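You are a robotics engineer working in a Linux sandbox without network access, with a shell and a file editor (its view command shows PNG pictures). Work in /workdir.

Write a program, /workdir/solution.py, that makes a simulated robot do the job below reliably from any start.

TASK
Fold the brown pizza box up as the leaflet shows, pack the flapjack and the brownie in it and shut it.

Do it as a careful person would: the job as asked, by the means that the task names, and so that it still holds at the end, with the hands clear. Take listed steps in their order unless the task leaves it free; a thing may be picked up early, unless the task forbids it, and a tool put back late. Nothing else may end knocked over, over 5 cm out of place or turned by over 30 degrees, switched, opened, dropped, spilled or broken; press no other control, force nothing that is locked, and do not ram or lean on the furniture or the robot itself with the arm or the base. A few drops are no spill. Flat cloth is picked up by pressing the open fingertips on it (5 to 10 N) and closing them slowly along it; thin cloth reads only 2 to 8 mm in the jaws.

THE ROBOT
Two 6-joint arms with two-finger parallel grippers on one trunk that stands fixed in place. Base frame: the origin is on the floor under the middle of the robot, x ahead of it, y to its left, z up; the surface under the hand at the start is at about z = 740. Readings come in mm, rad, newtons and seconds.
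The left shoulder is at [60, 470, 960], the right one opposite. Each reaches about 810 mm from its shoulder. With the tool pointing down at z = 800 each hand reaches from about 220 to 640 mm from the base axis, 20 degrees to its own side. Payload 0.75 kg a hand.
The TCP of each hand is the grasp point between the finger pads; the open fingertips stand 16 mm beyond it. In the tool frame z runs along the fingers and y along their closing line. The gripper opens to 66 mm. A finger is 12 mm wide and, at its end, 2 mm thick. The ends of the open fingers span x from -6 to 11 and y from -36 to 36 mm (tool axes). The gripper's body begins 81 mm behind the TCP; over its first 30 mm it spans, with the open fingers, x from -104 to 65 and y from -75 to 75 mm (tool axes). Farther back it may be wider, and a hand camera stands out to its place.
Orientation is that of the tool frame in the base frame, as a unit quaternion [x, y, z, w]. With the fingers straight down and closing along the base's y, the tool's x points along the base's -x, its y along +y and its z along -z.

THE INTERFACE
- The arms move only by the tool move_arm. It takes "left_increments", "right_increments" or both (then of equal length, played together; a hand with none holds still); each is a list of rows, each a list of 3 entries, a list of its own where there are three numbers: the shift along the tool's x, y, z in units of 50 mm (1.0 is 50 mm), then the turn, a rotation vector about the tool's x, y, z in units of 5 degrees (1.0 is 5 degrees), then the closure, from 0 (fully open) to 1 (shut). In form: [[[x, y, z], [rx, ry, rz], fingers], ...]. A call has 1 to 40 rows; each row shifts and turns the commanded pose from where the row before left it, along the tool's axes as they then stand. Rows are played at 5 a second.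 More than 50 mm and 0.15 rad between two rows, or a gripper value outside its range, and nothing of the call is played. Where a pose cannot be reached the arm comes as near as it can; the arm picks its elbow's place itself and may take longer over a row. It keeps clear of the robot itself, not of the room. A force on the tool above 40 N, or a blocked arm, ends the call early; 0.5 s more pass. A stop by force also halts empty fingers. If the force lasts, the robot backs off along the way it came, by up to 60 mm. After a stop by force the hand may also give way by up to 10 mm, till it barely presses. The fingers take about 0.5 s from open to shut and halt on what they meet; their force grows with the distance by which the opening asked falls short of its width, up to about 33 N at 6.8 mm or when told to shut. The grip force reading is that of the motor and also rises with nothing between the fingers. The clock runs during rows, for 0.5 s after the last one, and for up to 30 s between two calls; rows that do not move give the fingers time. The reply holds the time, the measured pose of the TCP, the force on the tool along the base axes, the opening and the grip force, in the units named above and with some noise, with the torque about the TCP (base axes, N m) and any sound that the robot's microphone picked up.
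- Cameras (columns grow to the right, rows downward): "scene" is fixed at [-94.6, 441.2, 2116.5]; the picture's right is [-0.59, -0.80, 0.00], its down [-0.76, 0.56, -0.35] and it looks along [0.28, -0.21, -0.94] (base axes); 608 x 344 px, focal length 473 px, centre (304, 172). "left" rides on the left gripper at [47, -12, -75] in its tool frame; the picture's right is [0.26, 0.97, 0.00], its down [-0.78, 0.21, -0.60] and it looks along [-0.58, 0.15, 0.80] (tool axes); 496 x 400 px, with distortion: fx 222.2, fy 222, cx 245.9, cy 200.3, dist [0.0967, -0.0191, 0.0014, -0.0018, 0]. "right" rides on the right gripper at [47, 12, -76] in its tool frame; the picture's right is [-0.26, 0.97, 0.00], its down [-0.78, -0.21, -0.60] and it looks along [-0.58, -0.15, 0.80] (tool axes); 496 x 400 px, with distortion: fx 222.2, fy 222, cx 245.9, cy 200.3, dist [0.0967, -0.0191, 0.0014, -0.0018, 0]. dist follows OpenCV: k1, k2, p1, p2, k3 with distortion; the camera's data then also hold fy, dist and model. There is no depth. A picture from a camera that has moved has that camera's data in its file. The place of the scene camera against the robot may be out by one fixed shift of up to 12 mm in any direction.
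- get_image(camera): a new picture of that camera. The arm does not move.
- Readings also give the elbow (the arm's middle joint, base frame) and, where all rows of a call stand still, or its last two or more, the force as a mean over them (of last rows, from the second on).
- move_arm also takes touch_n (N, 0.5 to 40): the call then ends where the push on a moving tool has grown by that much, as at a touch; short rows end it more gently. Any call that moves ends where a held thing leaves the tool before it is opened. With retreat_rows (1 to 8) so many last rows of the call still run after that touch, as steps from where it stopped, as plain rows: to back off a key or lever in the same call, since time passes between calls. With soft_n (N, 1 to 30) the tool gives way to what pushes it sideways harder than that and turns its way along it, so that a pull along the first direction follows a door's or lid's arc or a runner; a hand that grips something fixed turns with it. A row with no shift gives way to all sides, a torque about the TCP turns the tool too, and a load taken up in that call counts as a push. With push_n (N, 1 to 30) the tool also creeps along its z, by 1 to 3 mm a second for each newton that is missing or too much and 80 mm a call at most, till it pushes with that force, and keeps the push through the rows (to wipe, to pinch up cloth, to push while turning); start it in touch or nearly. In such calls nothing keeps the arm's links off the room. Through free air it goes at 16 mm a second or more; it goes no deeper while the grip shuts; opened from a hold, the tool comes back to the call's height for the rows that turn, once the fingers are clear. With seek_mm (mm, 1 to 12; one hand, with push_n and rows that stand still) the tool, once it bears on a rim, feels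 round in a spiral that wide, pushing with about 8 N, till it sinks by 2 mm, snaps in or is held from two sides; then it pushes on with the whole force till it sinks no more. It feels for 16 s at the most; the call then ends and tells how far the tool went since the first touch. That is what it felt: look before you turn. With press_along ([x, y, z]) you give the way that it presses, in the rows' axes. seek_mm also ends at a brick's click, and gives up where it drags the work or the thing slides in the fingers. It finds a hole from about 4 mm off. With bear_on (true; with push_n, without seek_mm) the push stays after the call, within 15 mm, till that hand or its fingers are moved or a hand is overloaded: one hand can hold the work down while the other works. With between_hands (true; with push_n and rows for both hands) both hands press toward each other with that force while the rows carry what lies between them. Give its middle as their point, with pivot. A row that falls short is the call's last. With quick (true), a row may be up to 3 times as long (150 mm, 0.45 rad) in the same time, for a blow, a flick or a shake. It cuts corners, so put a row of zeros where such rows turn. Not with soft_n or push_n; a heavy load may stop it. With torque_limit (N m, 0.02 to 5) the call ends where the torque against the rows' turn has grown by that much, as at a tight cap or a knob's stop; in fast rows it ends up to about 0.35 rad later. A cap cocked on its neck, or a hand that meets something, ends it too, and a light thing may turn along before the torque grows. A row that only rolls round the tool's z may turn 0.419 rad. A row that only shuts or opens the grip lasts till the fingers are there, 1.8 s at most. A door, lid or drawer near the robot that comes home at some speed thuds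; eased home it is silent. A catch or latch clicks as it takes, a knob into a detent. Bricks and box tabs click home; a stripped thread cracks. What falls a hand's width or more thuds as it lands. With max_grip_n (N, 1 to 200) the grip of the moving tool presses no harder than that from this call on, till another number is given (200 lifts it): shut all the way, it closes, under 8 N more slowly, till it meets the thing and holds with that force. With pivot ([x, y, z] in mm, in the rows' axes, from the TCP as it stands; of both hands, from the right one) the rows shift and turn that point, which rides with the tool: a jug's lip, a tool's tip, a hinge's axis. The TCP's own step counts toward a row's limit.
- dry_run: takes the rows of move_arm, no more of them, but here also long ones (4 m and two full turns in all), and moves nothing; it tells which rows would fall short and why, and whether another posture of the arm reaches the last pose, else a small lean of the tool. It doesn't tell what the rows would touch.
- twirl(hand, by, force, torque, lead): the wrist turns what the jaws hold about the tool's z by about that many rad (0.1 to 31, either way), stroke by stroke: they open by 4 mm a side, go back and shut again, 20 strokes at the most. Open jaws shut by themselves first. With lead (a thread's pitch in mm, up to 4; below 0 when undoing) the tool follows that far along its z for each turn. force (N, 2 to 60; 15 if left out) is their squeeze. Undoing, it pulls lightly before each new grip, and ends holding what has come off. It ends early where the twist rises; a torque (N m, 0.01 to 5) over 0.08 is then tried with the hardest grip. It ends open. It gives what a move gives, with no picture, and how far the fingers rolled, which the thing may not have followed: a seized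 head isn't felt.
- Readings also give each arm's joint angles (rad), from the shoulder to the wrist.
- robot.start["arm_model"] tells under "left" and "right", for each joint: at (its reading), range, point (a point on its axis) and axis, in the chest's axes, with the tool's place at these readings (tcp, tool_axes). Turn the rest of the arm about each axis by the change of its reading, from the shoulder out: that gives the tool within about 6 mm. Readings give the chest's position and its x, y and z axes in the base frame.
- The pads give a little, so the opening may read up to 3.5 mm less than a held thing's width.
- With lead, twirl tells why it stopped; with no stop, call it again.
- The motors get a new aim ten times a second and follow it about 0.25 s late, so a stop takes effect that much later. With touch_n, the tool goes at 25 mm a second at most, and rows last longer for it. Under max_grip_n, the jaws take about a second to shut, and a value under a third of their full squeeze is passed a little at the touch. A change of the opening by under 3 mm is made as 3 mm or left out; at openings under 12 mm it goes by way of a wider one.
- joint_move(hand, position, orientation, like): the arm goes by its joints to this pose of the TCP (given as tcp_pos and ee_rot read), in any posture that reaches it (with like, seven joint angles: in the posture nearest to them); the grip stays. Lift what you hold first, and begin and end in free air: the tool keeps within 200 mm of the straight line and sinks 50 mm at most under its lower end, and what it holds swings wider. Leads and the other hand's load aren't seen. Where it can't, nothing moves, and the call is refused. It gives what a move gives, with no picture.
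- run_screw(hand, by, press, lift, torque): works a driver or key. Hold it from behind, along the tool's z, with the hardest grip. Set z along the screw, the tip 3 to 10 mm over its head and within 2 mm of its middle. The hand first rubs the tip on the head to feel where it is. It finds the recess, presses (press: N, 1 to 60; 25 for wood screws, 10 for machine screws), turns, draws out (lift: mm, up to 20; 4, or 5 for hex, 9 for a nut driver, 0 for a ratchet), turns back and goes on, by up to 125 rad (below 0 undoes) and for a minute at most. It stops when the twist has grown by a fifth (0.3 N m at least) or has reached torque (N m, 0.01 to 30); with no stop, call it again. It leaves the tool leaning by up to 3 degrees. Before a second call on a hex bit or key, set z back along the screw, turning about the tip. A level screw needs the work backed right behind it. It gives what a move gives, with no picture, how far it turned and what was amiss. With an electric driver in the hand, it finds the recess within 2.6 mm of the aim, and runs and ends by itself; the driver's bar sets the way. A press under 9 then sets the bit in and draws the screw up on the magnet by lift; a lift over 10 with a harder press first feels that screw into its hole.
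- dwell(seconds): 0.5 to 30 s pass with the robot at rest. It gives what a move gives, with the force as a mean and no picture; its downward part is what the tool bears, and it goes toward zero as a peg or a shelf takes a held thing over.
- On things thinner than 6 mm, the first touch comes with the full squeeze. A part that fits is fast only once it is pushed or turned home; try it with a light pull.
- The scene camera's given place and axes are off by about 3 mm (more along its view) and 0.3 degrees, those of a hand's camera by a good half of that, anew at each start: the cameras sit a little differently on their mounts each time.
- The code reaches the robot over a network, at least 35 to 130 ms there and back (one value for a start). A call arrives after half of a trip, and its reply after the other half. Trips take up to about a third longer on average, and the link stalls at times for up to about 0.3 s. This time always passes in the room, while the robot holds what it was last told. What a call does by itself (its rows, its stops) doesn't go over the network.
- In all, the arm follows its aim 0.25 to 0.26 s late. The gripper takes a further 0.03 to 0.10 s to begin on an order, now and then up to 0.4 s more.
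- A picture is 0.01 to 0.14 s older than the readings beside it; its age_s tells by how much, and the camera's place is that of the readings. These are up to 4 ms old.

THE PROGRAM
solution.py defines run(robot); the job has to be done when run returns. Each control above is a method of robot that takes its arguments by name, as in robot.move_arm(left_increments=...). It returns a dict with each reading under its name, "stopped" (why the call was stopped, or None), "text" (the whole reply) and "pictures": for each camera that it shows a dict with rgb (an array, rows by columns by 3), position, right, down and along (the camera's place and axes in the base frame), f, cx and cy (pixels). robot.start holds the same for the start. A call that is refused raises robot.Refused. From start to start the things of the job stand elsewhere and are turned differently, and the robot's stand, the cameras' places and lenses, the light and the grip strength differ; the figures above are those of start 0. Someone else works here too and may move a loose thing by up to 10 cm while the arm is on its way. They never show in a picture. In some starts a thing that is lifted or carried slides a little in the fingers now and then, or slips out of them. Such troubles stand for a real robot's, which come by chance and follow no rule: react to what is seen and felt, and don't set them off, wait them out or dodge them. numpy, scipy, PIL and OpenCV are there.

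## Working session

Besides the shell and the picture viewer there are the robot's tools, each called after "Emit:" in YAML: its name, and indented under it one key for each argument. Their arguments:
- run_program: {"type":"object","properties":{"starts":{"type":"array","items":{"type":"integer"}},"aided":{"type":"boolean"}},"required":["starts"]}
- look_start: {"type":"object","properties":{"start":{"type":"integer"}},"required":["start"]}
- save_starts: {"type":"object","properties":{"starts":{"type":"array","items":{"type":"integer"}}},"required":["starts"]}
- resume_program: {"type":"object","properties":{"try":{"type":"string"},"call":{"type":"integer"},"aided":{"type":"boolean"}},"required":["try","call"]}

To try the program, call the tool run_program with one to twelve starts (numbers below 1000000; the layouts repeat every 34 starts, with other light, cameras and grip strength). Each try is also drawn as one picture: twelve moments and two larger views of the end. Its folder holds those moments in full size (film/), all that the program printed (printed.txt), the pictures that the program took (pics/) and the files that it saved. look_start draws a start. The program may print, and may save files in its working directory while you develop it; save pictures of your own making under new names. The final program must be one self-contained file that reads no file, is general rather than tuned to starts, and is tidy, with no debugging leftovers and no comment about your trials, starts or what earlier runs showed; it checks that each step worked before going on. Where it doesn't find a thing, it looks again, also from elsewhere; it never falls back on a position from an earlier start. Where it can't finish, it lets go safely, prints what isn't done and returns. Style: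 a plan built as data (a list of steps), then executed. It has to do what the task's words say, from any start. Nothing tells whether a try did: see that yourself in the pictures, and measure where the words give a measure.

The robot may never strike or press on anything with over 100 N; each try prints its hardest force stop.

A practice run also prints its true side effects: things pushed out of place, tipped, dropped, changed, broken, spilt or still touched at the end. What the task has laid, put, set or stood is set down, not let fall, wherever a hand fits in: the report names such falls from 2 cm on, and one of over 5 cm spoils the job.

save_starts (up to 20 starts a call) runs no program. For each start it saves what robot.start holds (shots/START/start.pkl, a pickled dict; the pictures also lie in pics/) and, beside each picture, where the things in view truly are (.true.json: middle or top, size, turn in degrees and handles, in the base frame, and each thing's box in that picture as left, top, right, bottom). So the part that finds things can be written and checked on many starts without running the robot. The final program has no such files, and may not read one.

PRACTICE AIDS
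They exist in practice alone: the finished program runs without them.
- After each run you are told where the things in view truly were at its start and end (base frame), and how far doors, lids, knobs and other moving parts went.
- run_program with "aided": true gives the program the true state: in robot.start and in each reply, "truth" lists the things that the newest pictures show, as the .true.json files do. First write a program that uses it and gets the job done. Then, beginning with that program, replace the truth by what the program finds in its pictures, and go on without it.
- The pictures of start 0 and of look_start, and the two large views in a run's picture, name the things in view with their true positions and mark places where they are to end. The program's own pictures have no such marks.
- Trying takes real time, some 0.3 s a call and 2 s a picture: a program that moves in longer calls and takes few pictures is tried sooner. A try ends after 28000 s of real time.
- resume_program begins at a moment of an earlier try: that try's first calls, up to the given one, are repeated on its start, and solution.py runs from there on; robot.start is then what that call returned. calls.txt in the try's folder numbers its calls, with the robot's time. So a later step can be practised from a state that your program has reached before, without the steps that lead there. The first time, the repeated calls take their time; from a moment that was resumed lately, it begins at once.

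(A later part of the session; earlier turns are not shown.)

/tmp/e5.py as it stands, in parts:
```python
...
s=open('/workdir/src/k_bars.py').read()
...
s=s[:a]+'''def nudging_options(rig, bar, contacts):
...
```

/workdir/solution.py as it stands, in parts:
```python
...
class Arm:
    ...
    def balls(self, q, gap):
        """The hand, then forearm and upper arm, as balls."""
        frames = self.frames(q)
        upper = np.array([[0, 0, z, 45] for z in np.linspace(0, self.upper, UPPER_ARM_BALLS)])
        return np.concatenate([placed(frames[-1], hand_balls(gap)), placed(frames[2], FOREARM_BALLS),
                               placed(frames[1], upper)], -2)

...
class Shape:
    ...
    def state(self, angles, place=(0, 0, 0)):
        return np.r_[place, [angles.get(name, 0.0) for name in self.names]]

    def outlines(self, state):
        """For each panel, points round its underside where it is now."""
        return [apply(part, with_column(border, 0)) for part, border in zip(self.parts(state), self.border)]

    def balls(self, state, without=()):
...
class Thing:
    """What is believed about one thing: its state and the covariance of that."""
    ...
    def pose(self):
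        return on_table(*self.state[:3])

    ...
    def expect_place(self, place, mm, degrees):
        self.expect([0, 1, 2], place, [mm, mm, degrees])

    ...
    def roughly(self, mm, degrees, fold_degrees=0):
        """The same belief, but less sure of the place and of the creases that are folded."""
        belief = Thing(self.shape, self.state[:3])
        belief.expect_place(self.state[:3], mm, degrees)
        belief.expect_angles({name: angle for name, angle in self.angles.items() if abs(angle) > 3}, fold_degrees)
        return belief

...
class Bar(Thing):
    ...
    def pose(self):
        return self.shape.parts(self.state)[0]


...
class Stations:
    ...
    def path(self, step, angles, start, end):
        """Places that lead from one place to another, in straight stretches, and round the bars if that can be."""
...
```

View /tmp/m.png

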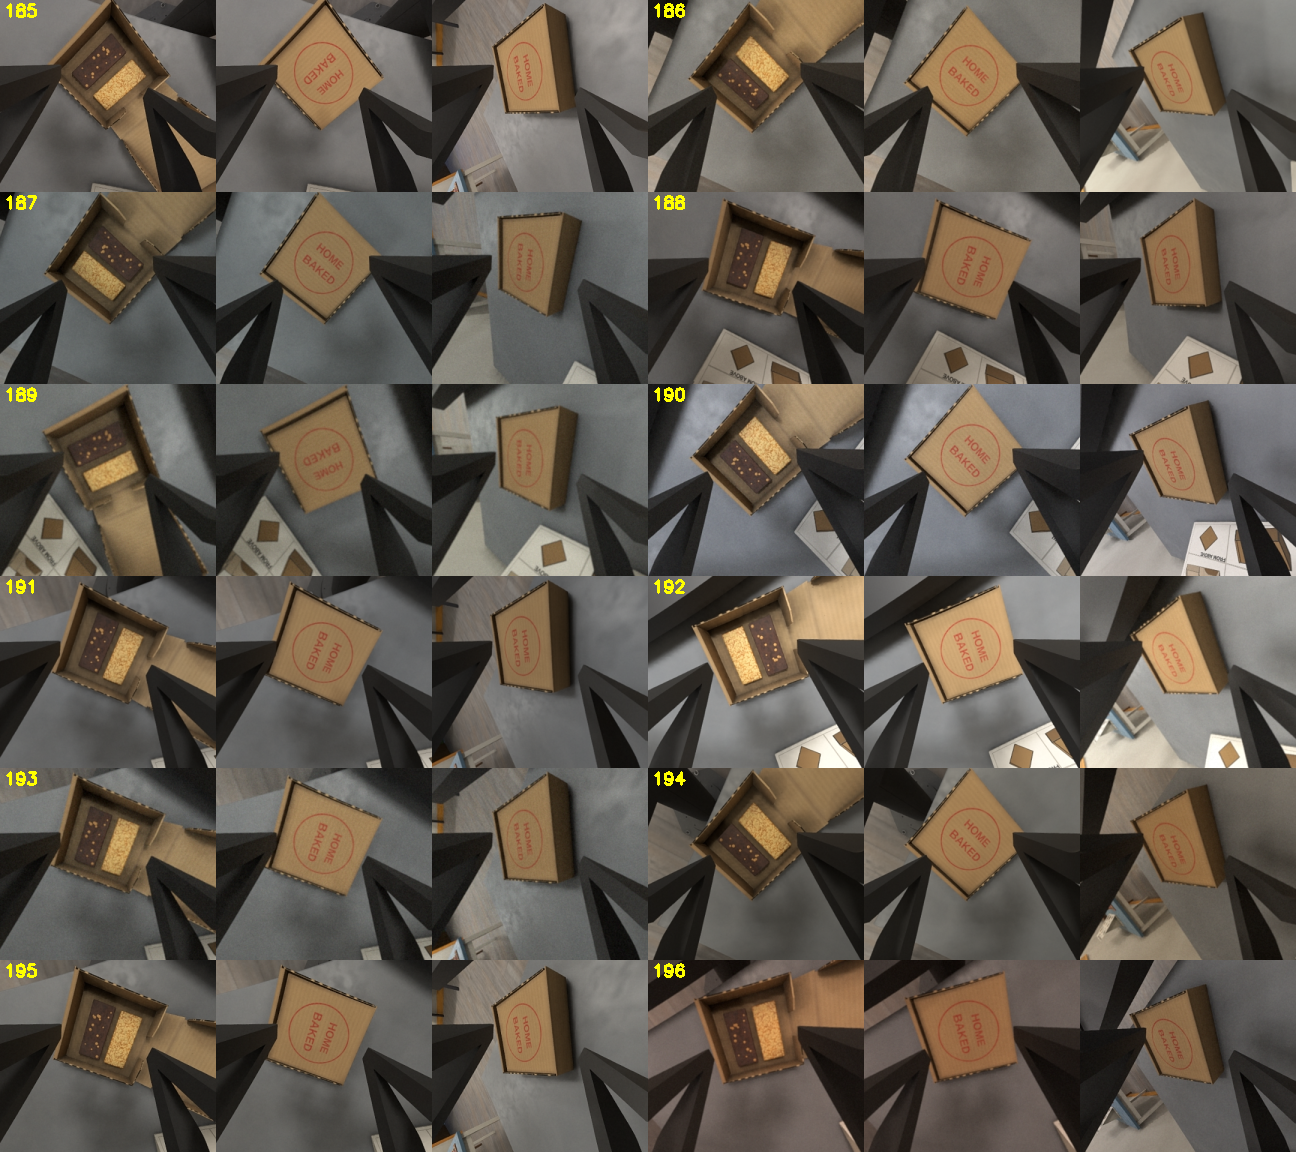

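View /workdir/runs/117_start185/film.png

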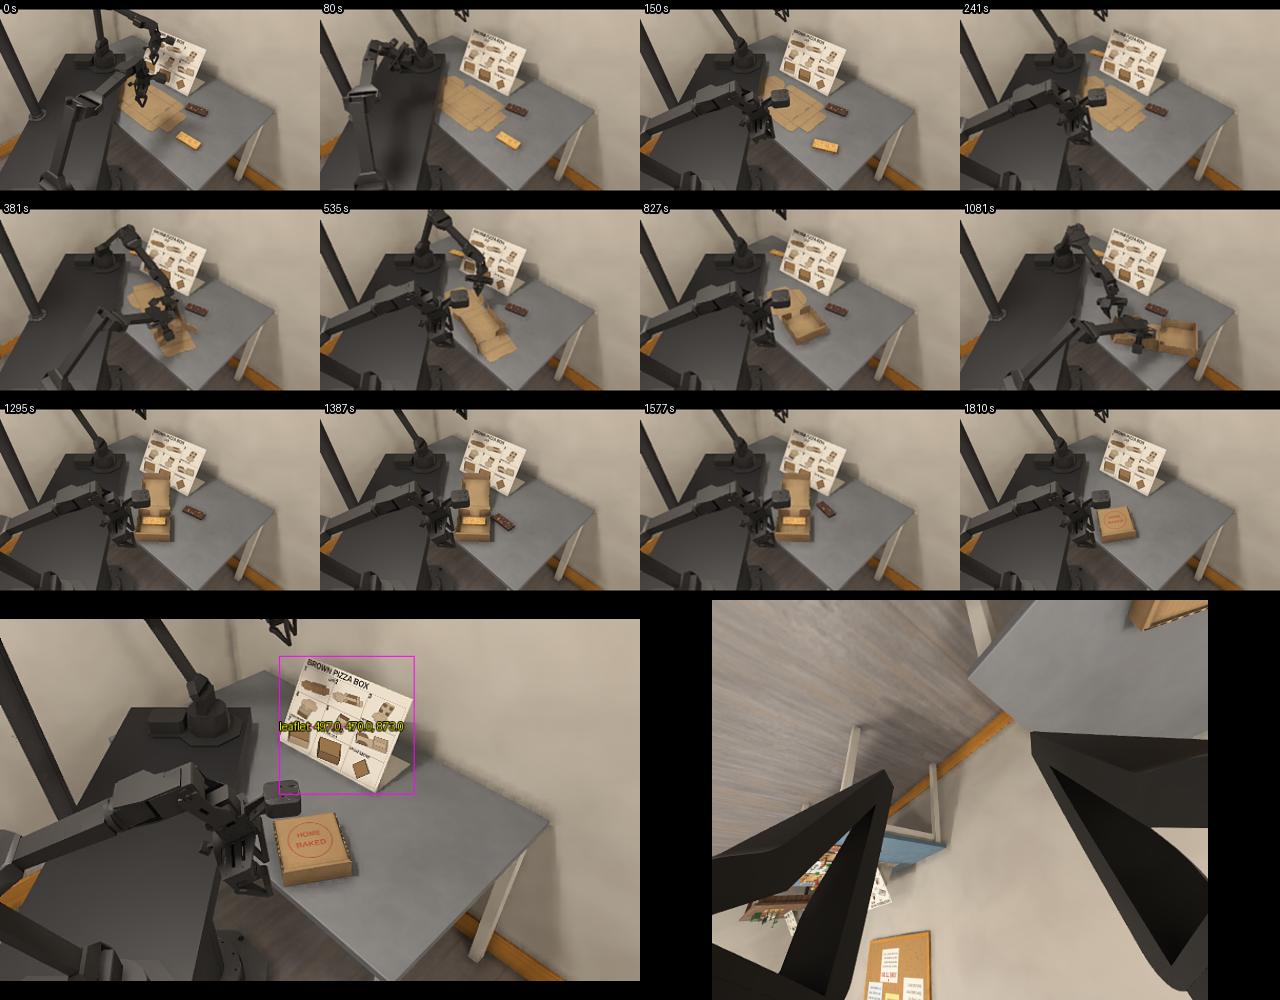

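```bash
cd /workdir && grep -nE "bar\.state|\.height|other\.state|bar\.shape\b.*=|expect_place|roughly\(" solution.py | cut -c1-170; echo; grep -n -B2 -A3 "out of reach" runs/117_start192/calls.txt runs/117_start191/calls.txt | cut -c1-260 | head -30; head -3 runs/117_start192/calls.txt | cut -c1-200; echo; sed -n '/^def run/,$p' solution.py; cat src/l_run.py | head -70
```

```text
474:    def expect_place(self, place, mm, degrees):
481:    def roughly(self, mm, degrees, fold_degrees=0):
484:        belief.expect_place(self.state[:3], mm, degrees)
552:        smooth, low = cv2.GaussianBlur(view.alike, (0, 0), .6), bar.height <= CARD
765:            box.expect_place(place, 25, 6)
800:        layers = [view.from_above(view.alike, max(bar.height, 6) + shape.thickness / 2) for view in views]
821:    guesses = [Thing(shape, at).roughly(8, 6) for at in likeliest_places(views, room, bar) for shape in bar.shapes]
826:            found.state, found.cov, bar.shape, bar.lost = fit.state, fit.cov, found.shape, False
849:    guesses = [np.r_[place, level.height, tilts] for level in levels for place in likeliest_places(views, room, level)
856:        bar.shape, bar.state, bar.lost = BAR, best, False
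871:        blank.expect_place(place + x[-3:], .01, .001)
934:        bar.state = bar.shape.state({'height': CARD * on_card}, place)
1125:            belief, view = thing.roughly(4, 1.5, 6), self.look(arm)
1132:            thing.expect_place(fit.state[:3], 2, 1)
1135:        thing.expect_place(first, 4, 2)
2096:    room.put(bar, bar.state[:3])
2110:        belief = bar.roughly(4, 2, 2)
2112:        bar.lost |= fit.due > 25 and (fit.share < .4 or norm(fit.state[:2] - bar.state[:2]) > 10)
2123:            return box.expect_place(found.state[:3], 8, 3)
2137:            belief = box.roughly(10, 3, 3)
2226:        box.expect_place(path[count - 1], 10, 3)
2334:            bar.expect_place(place_of(arm.tip @ inv(grip)), 30, 30)
2344:    return hindrance([bar.height > 0 or in_the_way(bar, *need) for need in needs])
2375:            turned = abs(wrap(atan(targets[:, 1, 0], targets[:, 0, 0]) - bar.state[2]))
2462:        bar.shape = BAR
2463:        bar.expect_place(place_of(bar.pose @ move), 12, 10)
2508:        return tuple(np.round(self.bar.state / 5))
2587:        bar.expect_place(place_of(rig.room.box.pose @ shift(0, LID_MIDDLE)), 30, 30)

1 1.8 s move_arm
2 5.4 s move_arm
3 5.5 s get_image

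def run(robot):
    rig, bars = Rig(robot), [Bar(name) for name in TINTS]
    plan = make_plan(*bars)
    try:
        survey(rig, bars)
        stations = Stations(rig)
        while plan:
            carry_out(rig, stations, plan)
            plan.pop(0)
        print('The box is folded, packed and shut.')
    except (Trouble, robot.Refused) as trouble:
        print(f'Given up: {trouble}. Not done:', '; '.join(step.title for step in plan))
        with suppress(Trouble, robot.Refused):
            rig.recover()


# ---------------------------------------------------------------- the plan and carrying it out

ATTEMPTS = 6
PREPARATIONS = 20                      # moves of the box or the bars ahead of one step


def make_plan(flapjack, brownie):
    """The leaflet's steps, with the bars packed before the lid is shut."""
    wings = [Crease(f'{side} wing', 50, 91, 90) for side in SIDES]
    raise_lid = RaiseLid(wings)
    return [
        *[Crease(f'{side} wall', 57.7, 89, 85, [f'{side} front ear', f'{side} back ear']) for side in SIDES],
        *[Ear(side, end) for end in ('front', 'back') for side in SIDES],
        RaiseFront(),
        RollFront(),
        *wings,
        Crease('flap', 50, 62, 45),
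        raise_lid,
        Pack(flapjack, 36, 2, raise_lid),
        Pack(brownie, -31, -88, raise_lid),
        Shut(),
    ]


def slide_box(rig, path):
    """Move the box along a path and see where it gets to. Tells whether there was a path."""
    if len(path):
        Slide().along(rig, path)
        rig.withdraw()
        inspect(rig, [{}])
    return len(path) > 0


def keep_track(rig, stations, step, bar):
    """Find a lost bar. One that is nowhere to be seen may lie under the raised lid."""
    try:
        seek_bar(rig, bar)
    except Trouble:
        if not rig.room.lid_raised:
            raise
        bar.expect_place(place_of(rig.room.box.pose @ shift(0, LID_MIDDLE)), 30, 30)
        slide_box(rig, stations.path_away(step, bar))
        seek_bar(rig, bar)


def prepare(rig, stations, steps):
    """Bring the box to where the first of the steps can be done, with no bar in the way. Gives its cast."""
    room, moves = rig.room, 0
    for _ in range(PREPARATIONS):
        for bar in room.bars:
            if bar.lost:
                keep_track(rig, stations, steps[0], bar)
            lay_flat(rig, bar)
        if steps[0].make_ready(rig, steps[1:]):
            continue
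        needs = stations.needs(steps, stations.choose(steps, moves))
        if any(make_way(rig, bar, needs) for bar in room.bars):
            continue
        floor, places = needs[0]
        blocking = [bar for bar in room.bars if in_the_way(bar, floor, places, 4)]
        if any(nudge(rig, bar, TOP_CONTACTS) for bar in blocking):
            continue
        if blocking:
            raise Trouble('a bar is in the way')
        if len(places) == 1:
            return Casting(rig, steps[0], room.box.angles).best(places[0])
        slide_box(rig, places)
        moves += 1
```

View /workdir/runs/117_start192/film.png

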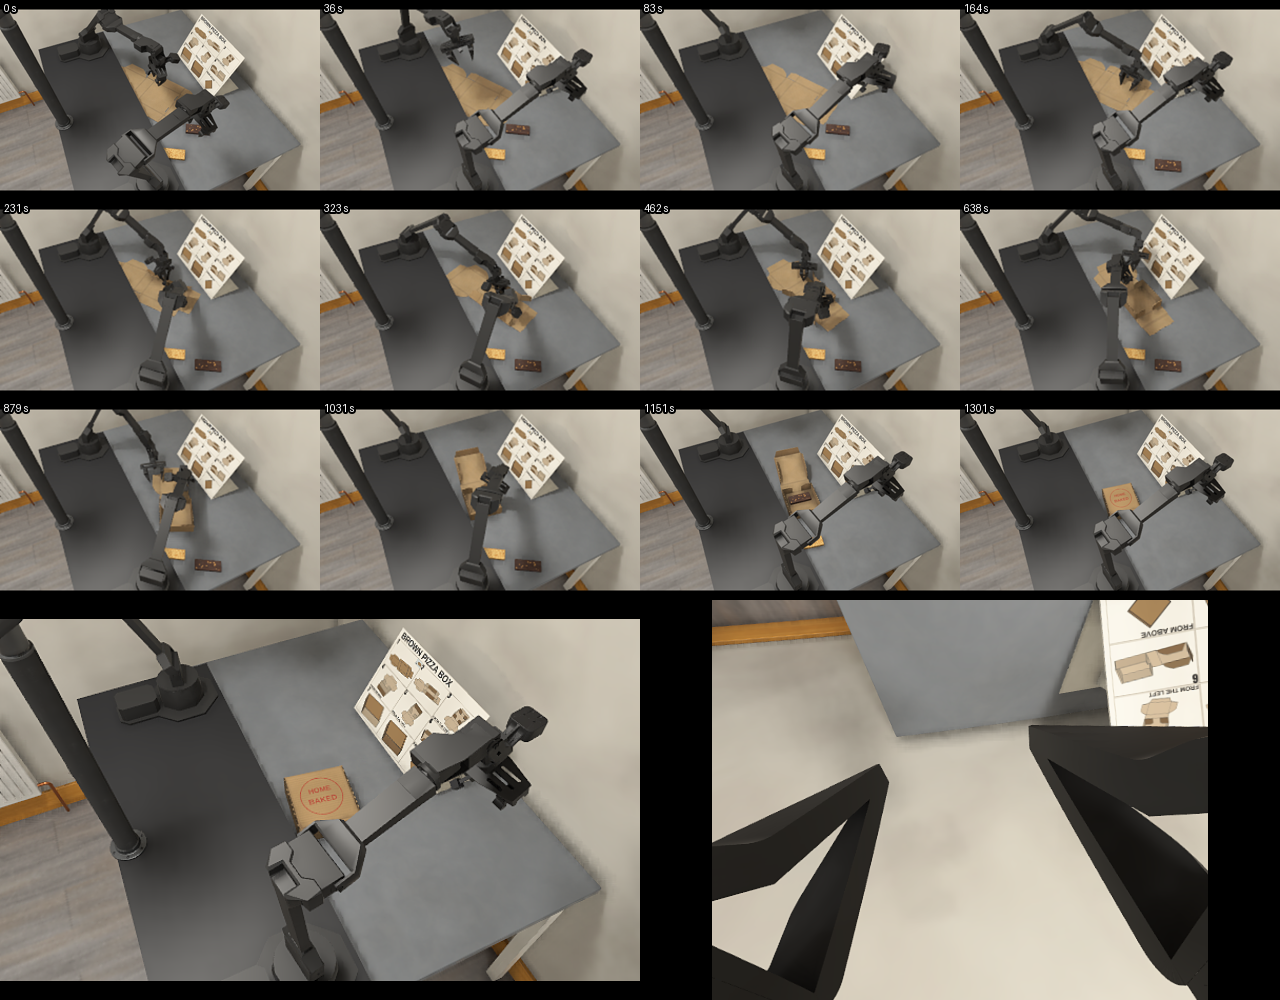

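```bash
cd /workdir && sed -n '455,492p;816,830p;1118,1137p;2428,2470p' solution.py; cat > /tmp/edge.py <<'E'
import sys; sys.path.insert(0,'/workdir')
import numpy as np, solution as s
for shape in (s.BAR, s.BAR_ON_EDGE):
    b = s.Bar('brownie'); b.fallen = True; b.shape = shape
    b.expect_place((450, -100, 30), 30, 30)
    r = b.roughly(4, 1.5, 6); t = s.Thing(shape, (450, -100, 30)).roughly(8, 6)
    print(b.state, b.height, b.pose[:3, 3], b.balls().shape, r.cov.shape, t.state.shape, len(shape.outlines(b.state)))
E
./py /tmp/edge.py; rm -rf __pycache__; md5sum solution.py
```

```text
    """What is believed about one thing: its state and the covariance of that."""

    def __init__(self, shape, place):
        self.shape, self.state = shape, shape.state({}, place)
        self.cov = np.eye(len(self.state)) * 1e-6

    @property
    def pose(self):
        return on_table(*self.state[:3])

    @property
    def angles(self):
        return dict(zip(self.shape.names, self.state[3:]))

    def expect(self, index, value, spread):
        self.state[index] = value
        self.cov[index], self.cov[:, index] = 0, 0
        self.cov[index, index] = np.square(spread)

    def expect_place(self, place, mm, degrees):
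        self.expect([0, 1, 2], place, [mm, mm, degrees])

    def expect_angles(self, angles, spread):
        for name, angle in angles.items():
            self.expect(3 + self.shape.names.index(name), angle, spread)

    def roughly(self, mm, degrees, fold_degrees=0):
        """The same belief, but less sure of the place and of the creases that are folded."""
        belief = Thing(self.shape, self.state[:3])
        belief.expect_place(self.state[:3], mm, degrees)
        belief.expect_angles({name: angle for name, angle in self.angles.items() if abs(angle) > 3}, fold_degrees)
        return belief

    def balls(self):
        return self.shape.balls(self.state)


class Bar(Thing):


def find_bar(views, room, bar):
    """Look for a bar in the views. Tells whether a hand's camera shows it."""
    views = [view.of_bar(bar, room.box) for view in views]
    guesses = [Thing(shape, at).roughly(8, 6) for at in likeliest_places(views, room, bar) for shape in bar.shapes]
    found = max(guesses, key=lambda guess: coverage(views[-1], guess), default=None)
    for view in views if found else ():
        fit = fit_outline(view, found.shape, found.state, found.cov, TIGHT, NARROW)
        if view.arm and fit.hits >= 20 and fit.share > .55:
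            found.state, found.cov, bar.shape, bar.lost = fit.state, fit.cov, found.shape, False
            room.put(bar, fit.state[:3])
    return not bar.lost


    def confirm(self, arm, thing):
        """Correct a thing's place by what the hand's camera shows, till a picture needs no correction.

        A view that has raised a doubt before, about a place where the thing was then found after all, is a poor one.
        """
        first = thing.state[:3].copy()
        for _ in range(3):
            belief, view = thing.roughly(4, 1.5, 6), self.look(arm)
            view = view.of_bar(thing, self.room.box) if isinstance(thing, Bar) else view
            fit = fit_outline(view, thing.shape, belief.state, belief.cov, TIGHT, NARROW)
            if fit.due < 20:
                return
            if fit.share < .45 or norm((fit.state[:3] - first)[:2]) > 16:
                break
            thing.expect_place(fit.state[:3], 2, 1)
            if norm(fit.state[:2] - belief.state[:2]) < 2.5:
                return
        thing.expect_place(first, 4, 2)
        doubt = np.r_[first, arm.q / 2]
        if all(norm(doubt - earlier) > 8 for earlier in self.doubts):


def nudging_options(rig, bar, contacts):
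    """Score, arm, waypoints and the bar's move for the strokes that make it easier to reach."""
    for contact, far in itertools.product(contacts, (30, 50, 70, 90)):
        moved = np.array([pushed(contact, part * far) for part in (0, .5, 1)])
        room = bar_room(rig, bar, bar.pose @ moved)
        reach = np.minimum([ease(rig, bar.pose @ moved, grips) for grips in (PACKING_GRIPS, ALL_GRIPS)], 16).mean(0)
        if room[1:].min() >= min(10, room[0] - 3) and reach[-1] > reach[0] + 4:
            for arm in rig.arms:
                merit, ways = stroke(rig, arm, bar, contact, far)
                if merit > -np.inf:
                    yield merit + reach[-1] - far / 25, arm, ways, moved[-1]


def toppling_options(rig, bar):
    """The same for the strokes that tip a bar from its edge onto its face."""
    for heading, arm in itertools.product(turn('z', [0, 180]), rig.arms):
        move = heading @ shift(36)
        room = np.minimum(bar_room(rig, bar, bar.pose @ move @ shift(z=[0, 45])), 20).sum()
        merit, ways = stroke(rig, arm, bar, heading @ shift(-8, 0, 36), 30)
        if merit > -np.inf and room > -30:
            yield merit + room + min(ease(rig, bar.pose @ move), 16), arm, ways, move


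def shove(rig, bar, options):
    """Do the best of these strokes. Tells whether there was one."""
    options = list(options)
    if options:
        _, arm, (above, *ways), move = max(options, key=lambda option: option[0])
        bar.lost = True
        rig.travel_to(arm, bar.pose @ above.pose, 0)
        rig.confirm(arm, bar)
        rig.go(arm, ways, bar.pose)
        bar.shape = BAR
        bar.expect_place(place_of(bar.pose @ move), 12, 10)
        rig.go_home(arm)
    return bool(options)


def nudge(rig, bar, contacts):
    """Slide a bar that is hard to reach along the table by one of the contacts. Tells whether that could be done."""
    return ease(rig, bar.pose) <= HANDY and shove(rig, bar, nudging_options(rig, bar, contacts))
[ 450. -100.   30.    0.    0.    0.] 0.0 [ 450. -100.  740.] (22, 4) (6, 6) (6,) 1
[ 450. -100.   30.    0.    0.    0.] 0.0 [ 450. -100.  740.] (18, 4) (6, 6) (6,) 1
1c854d5373e230eaaf3f3230ca158db1  solution.py
```

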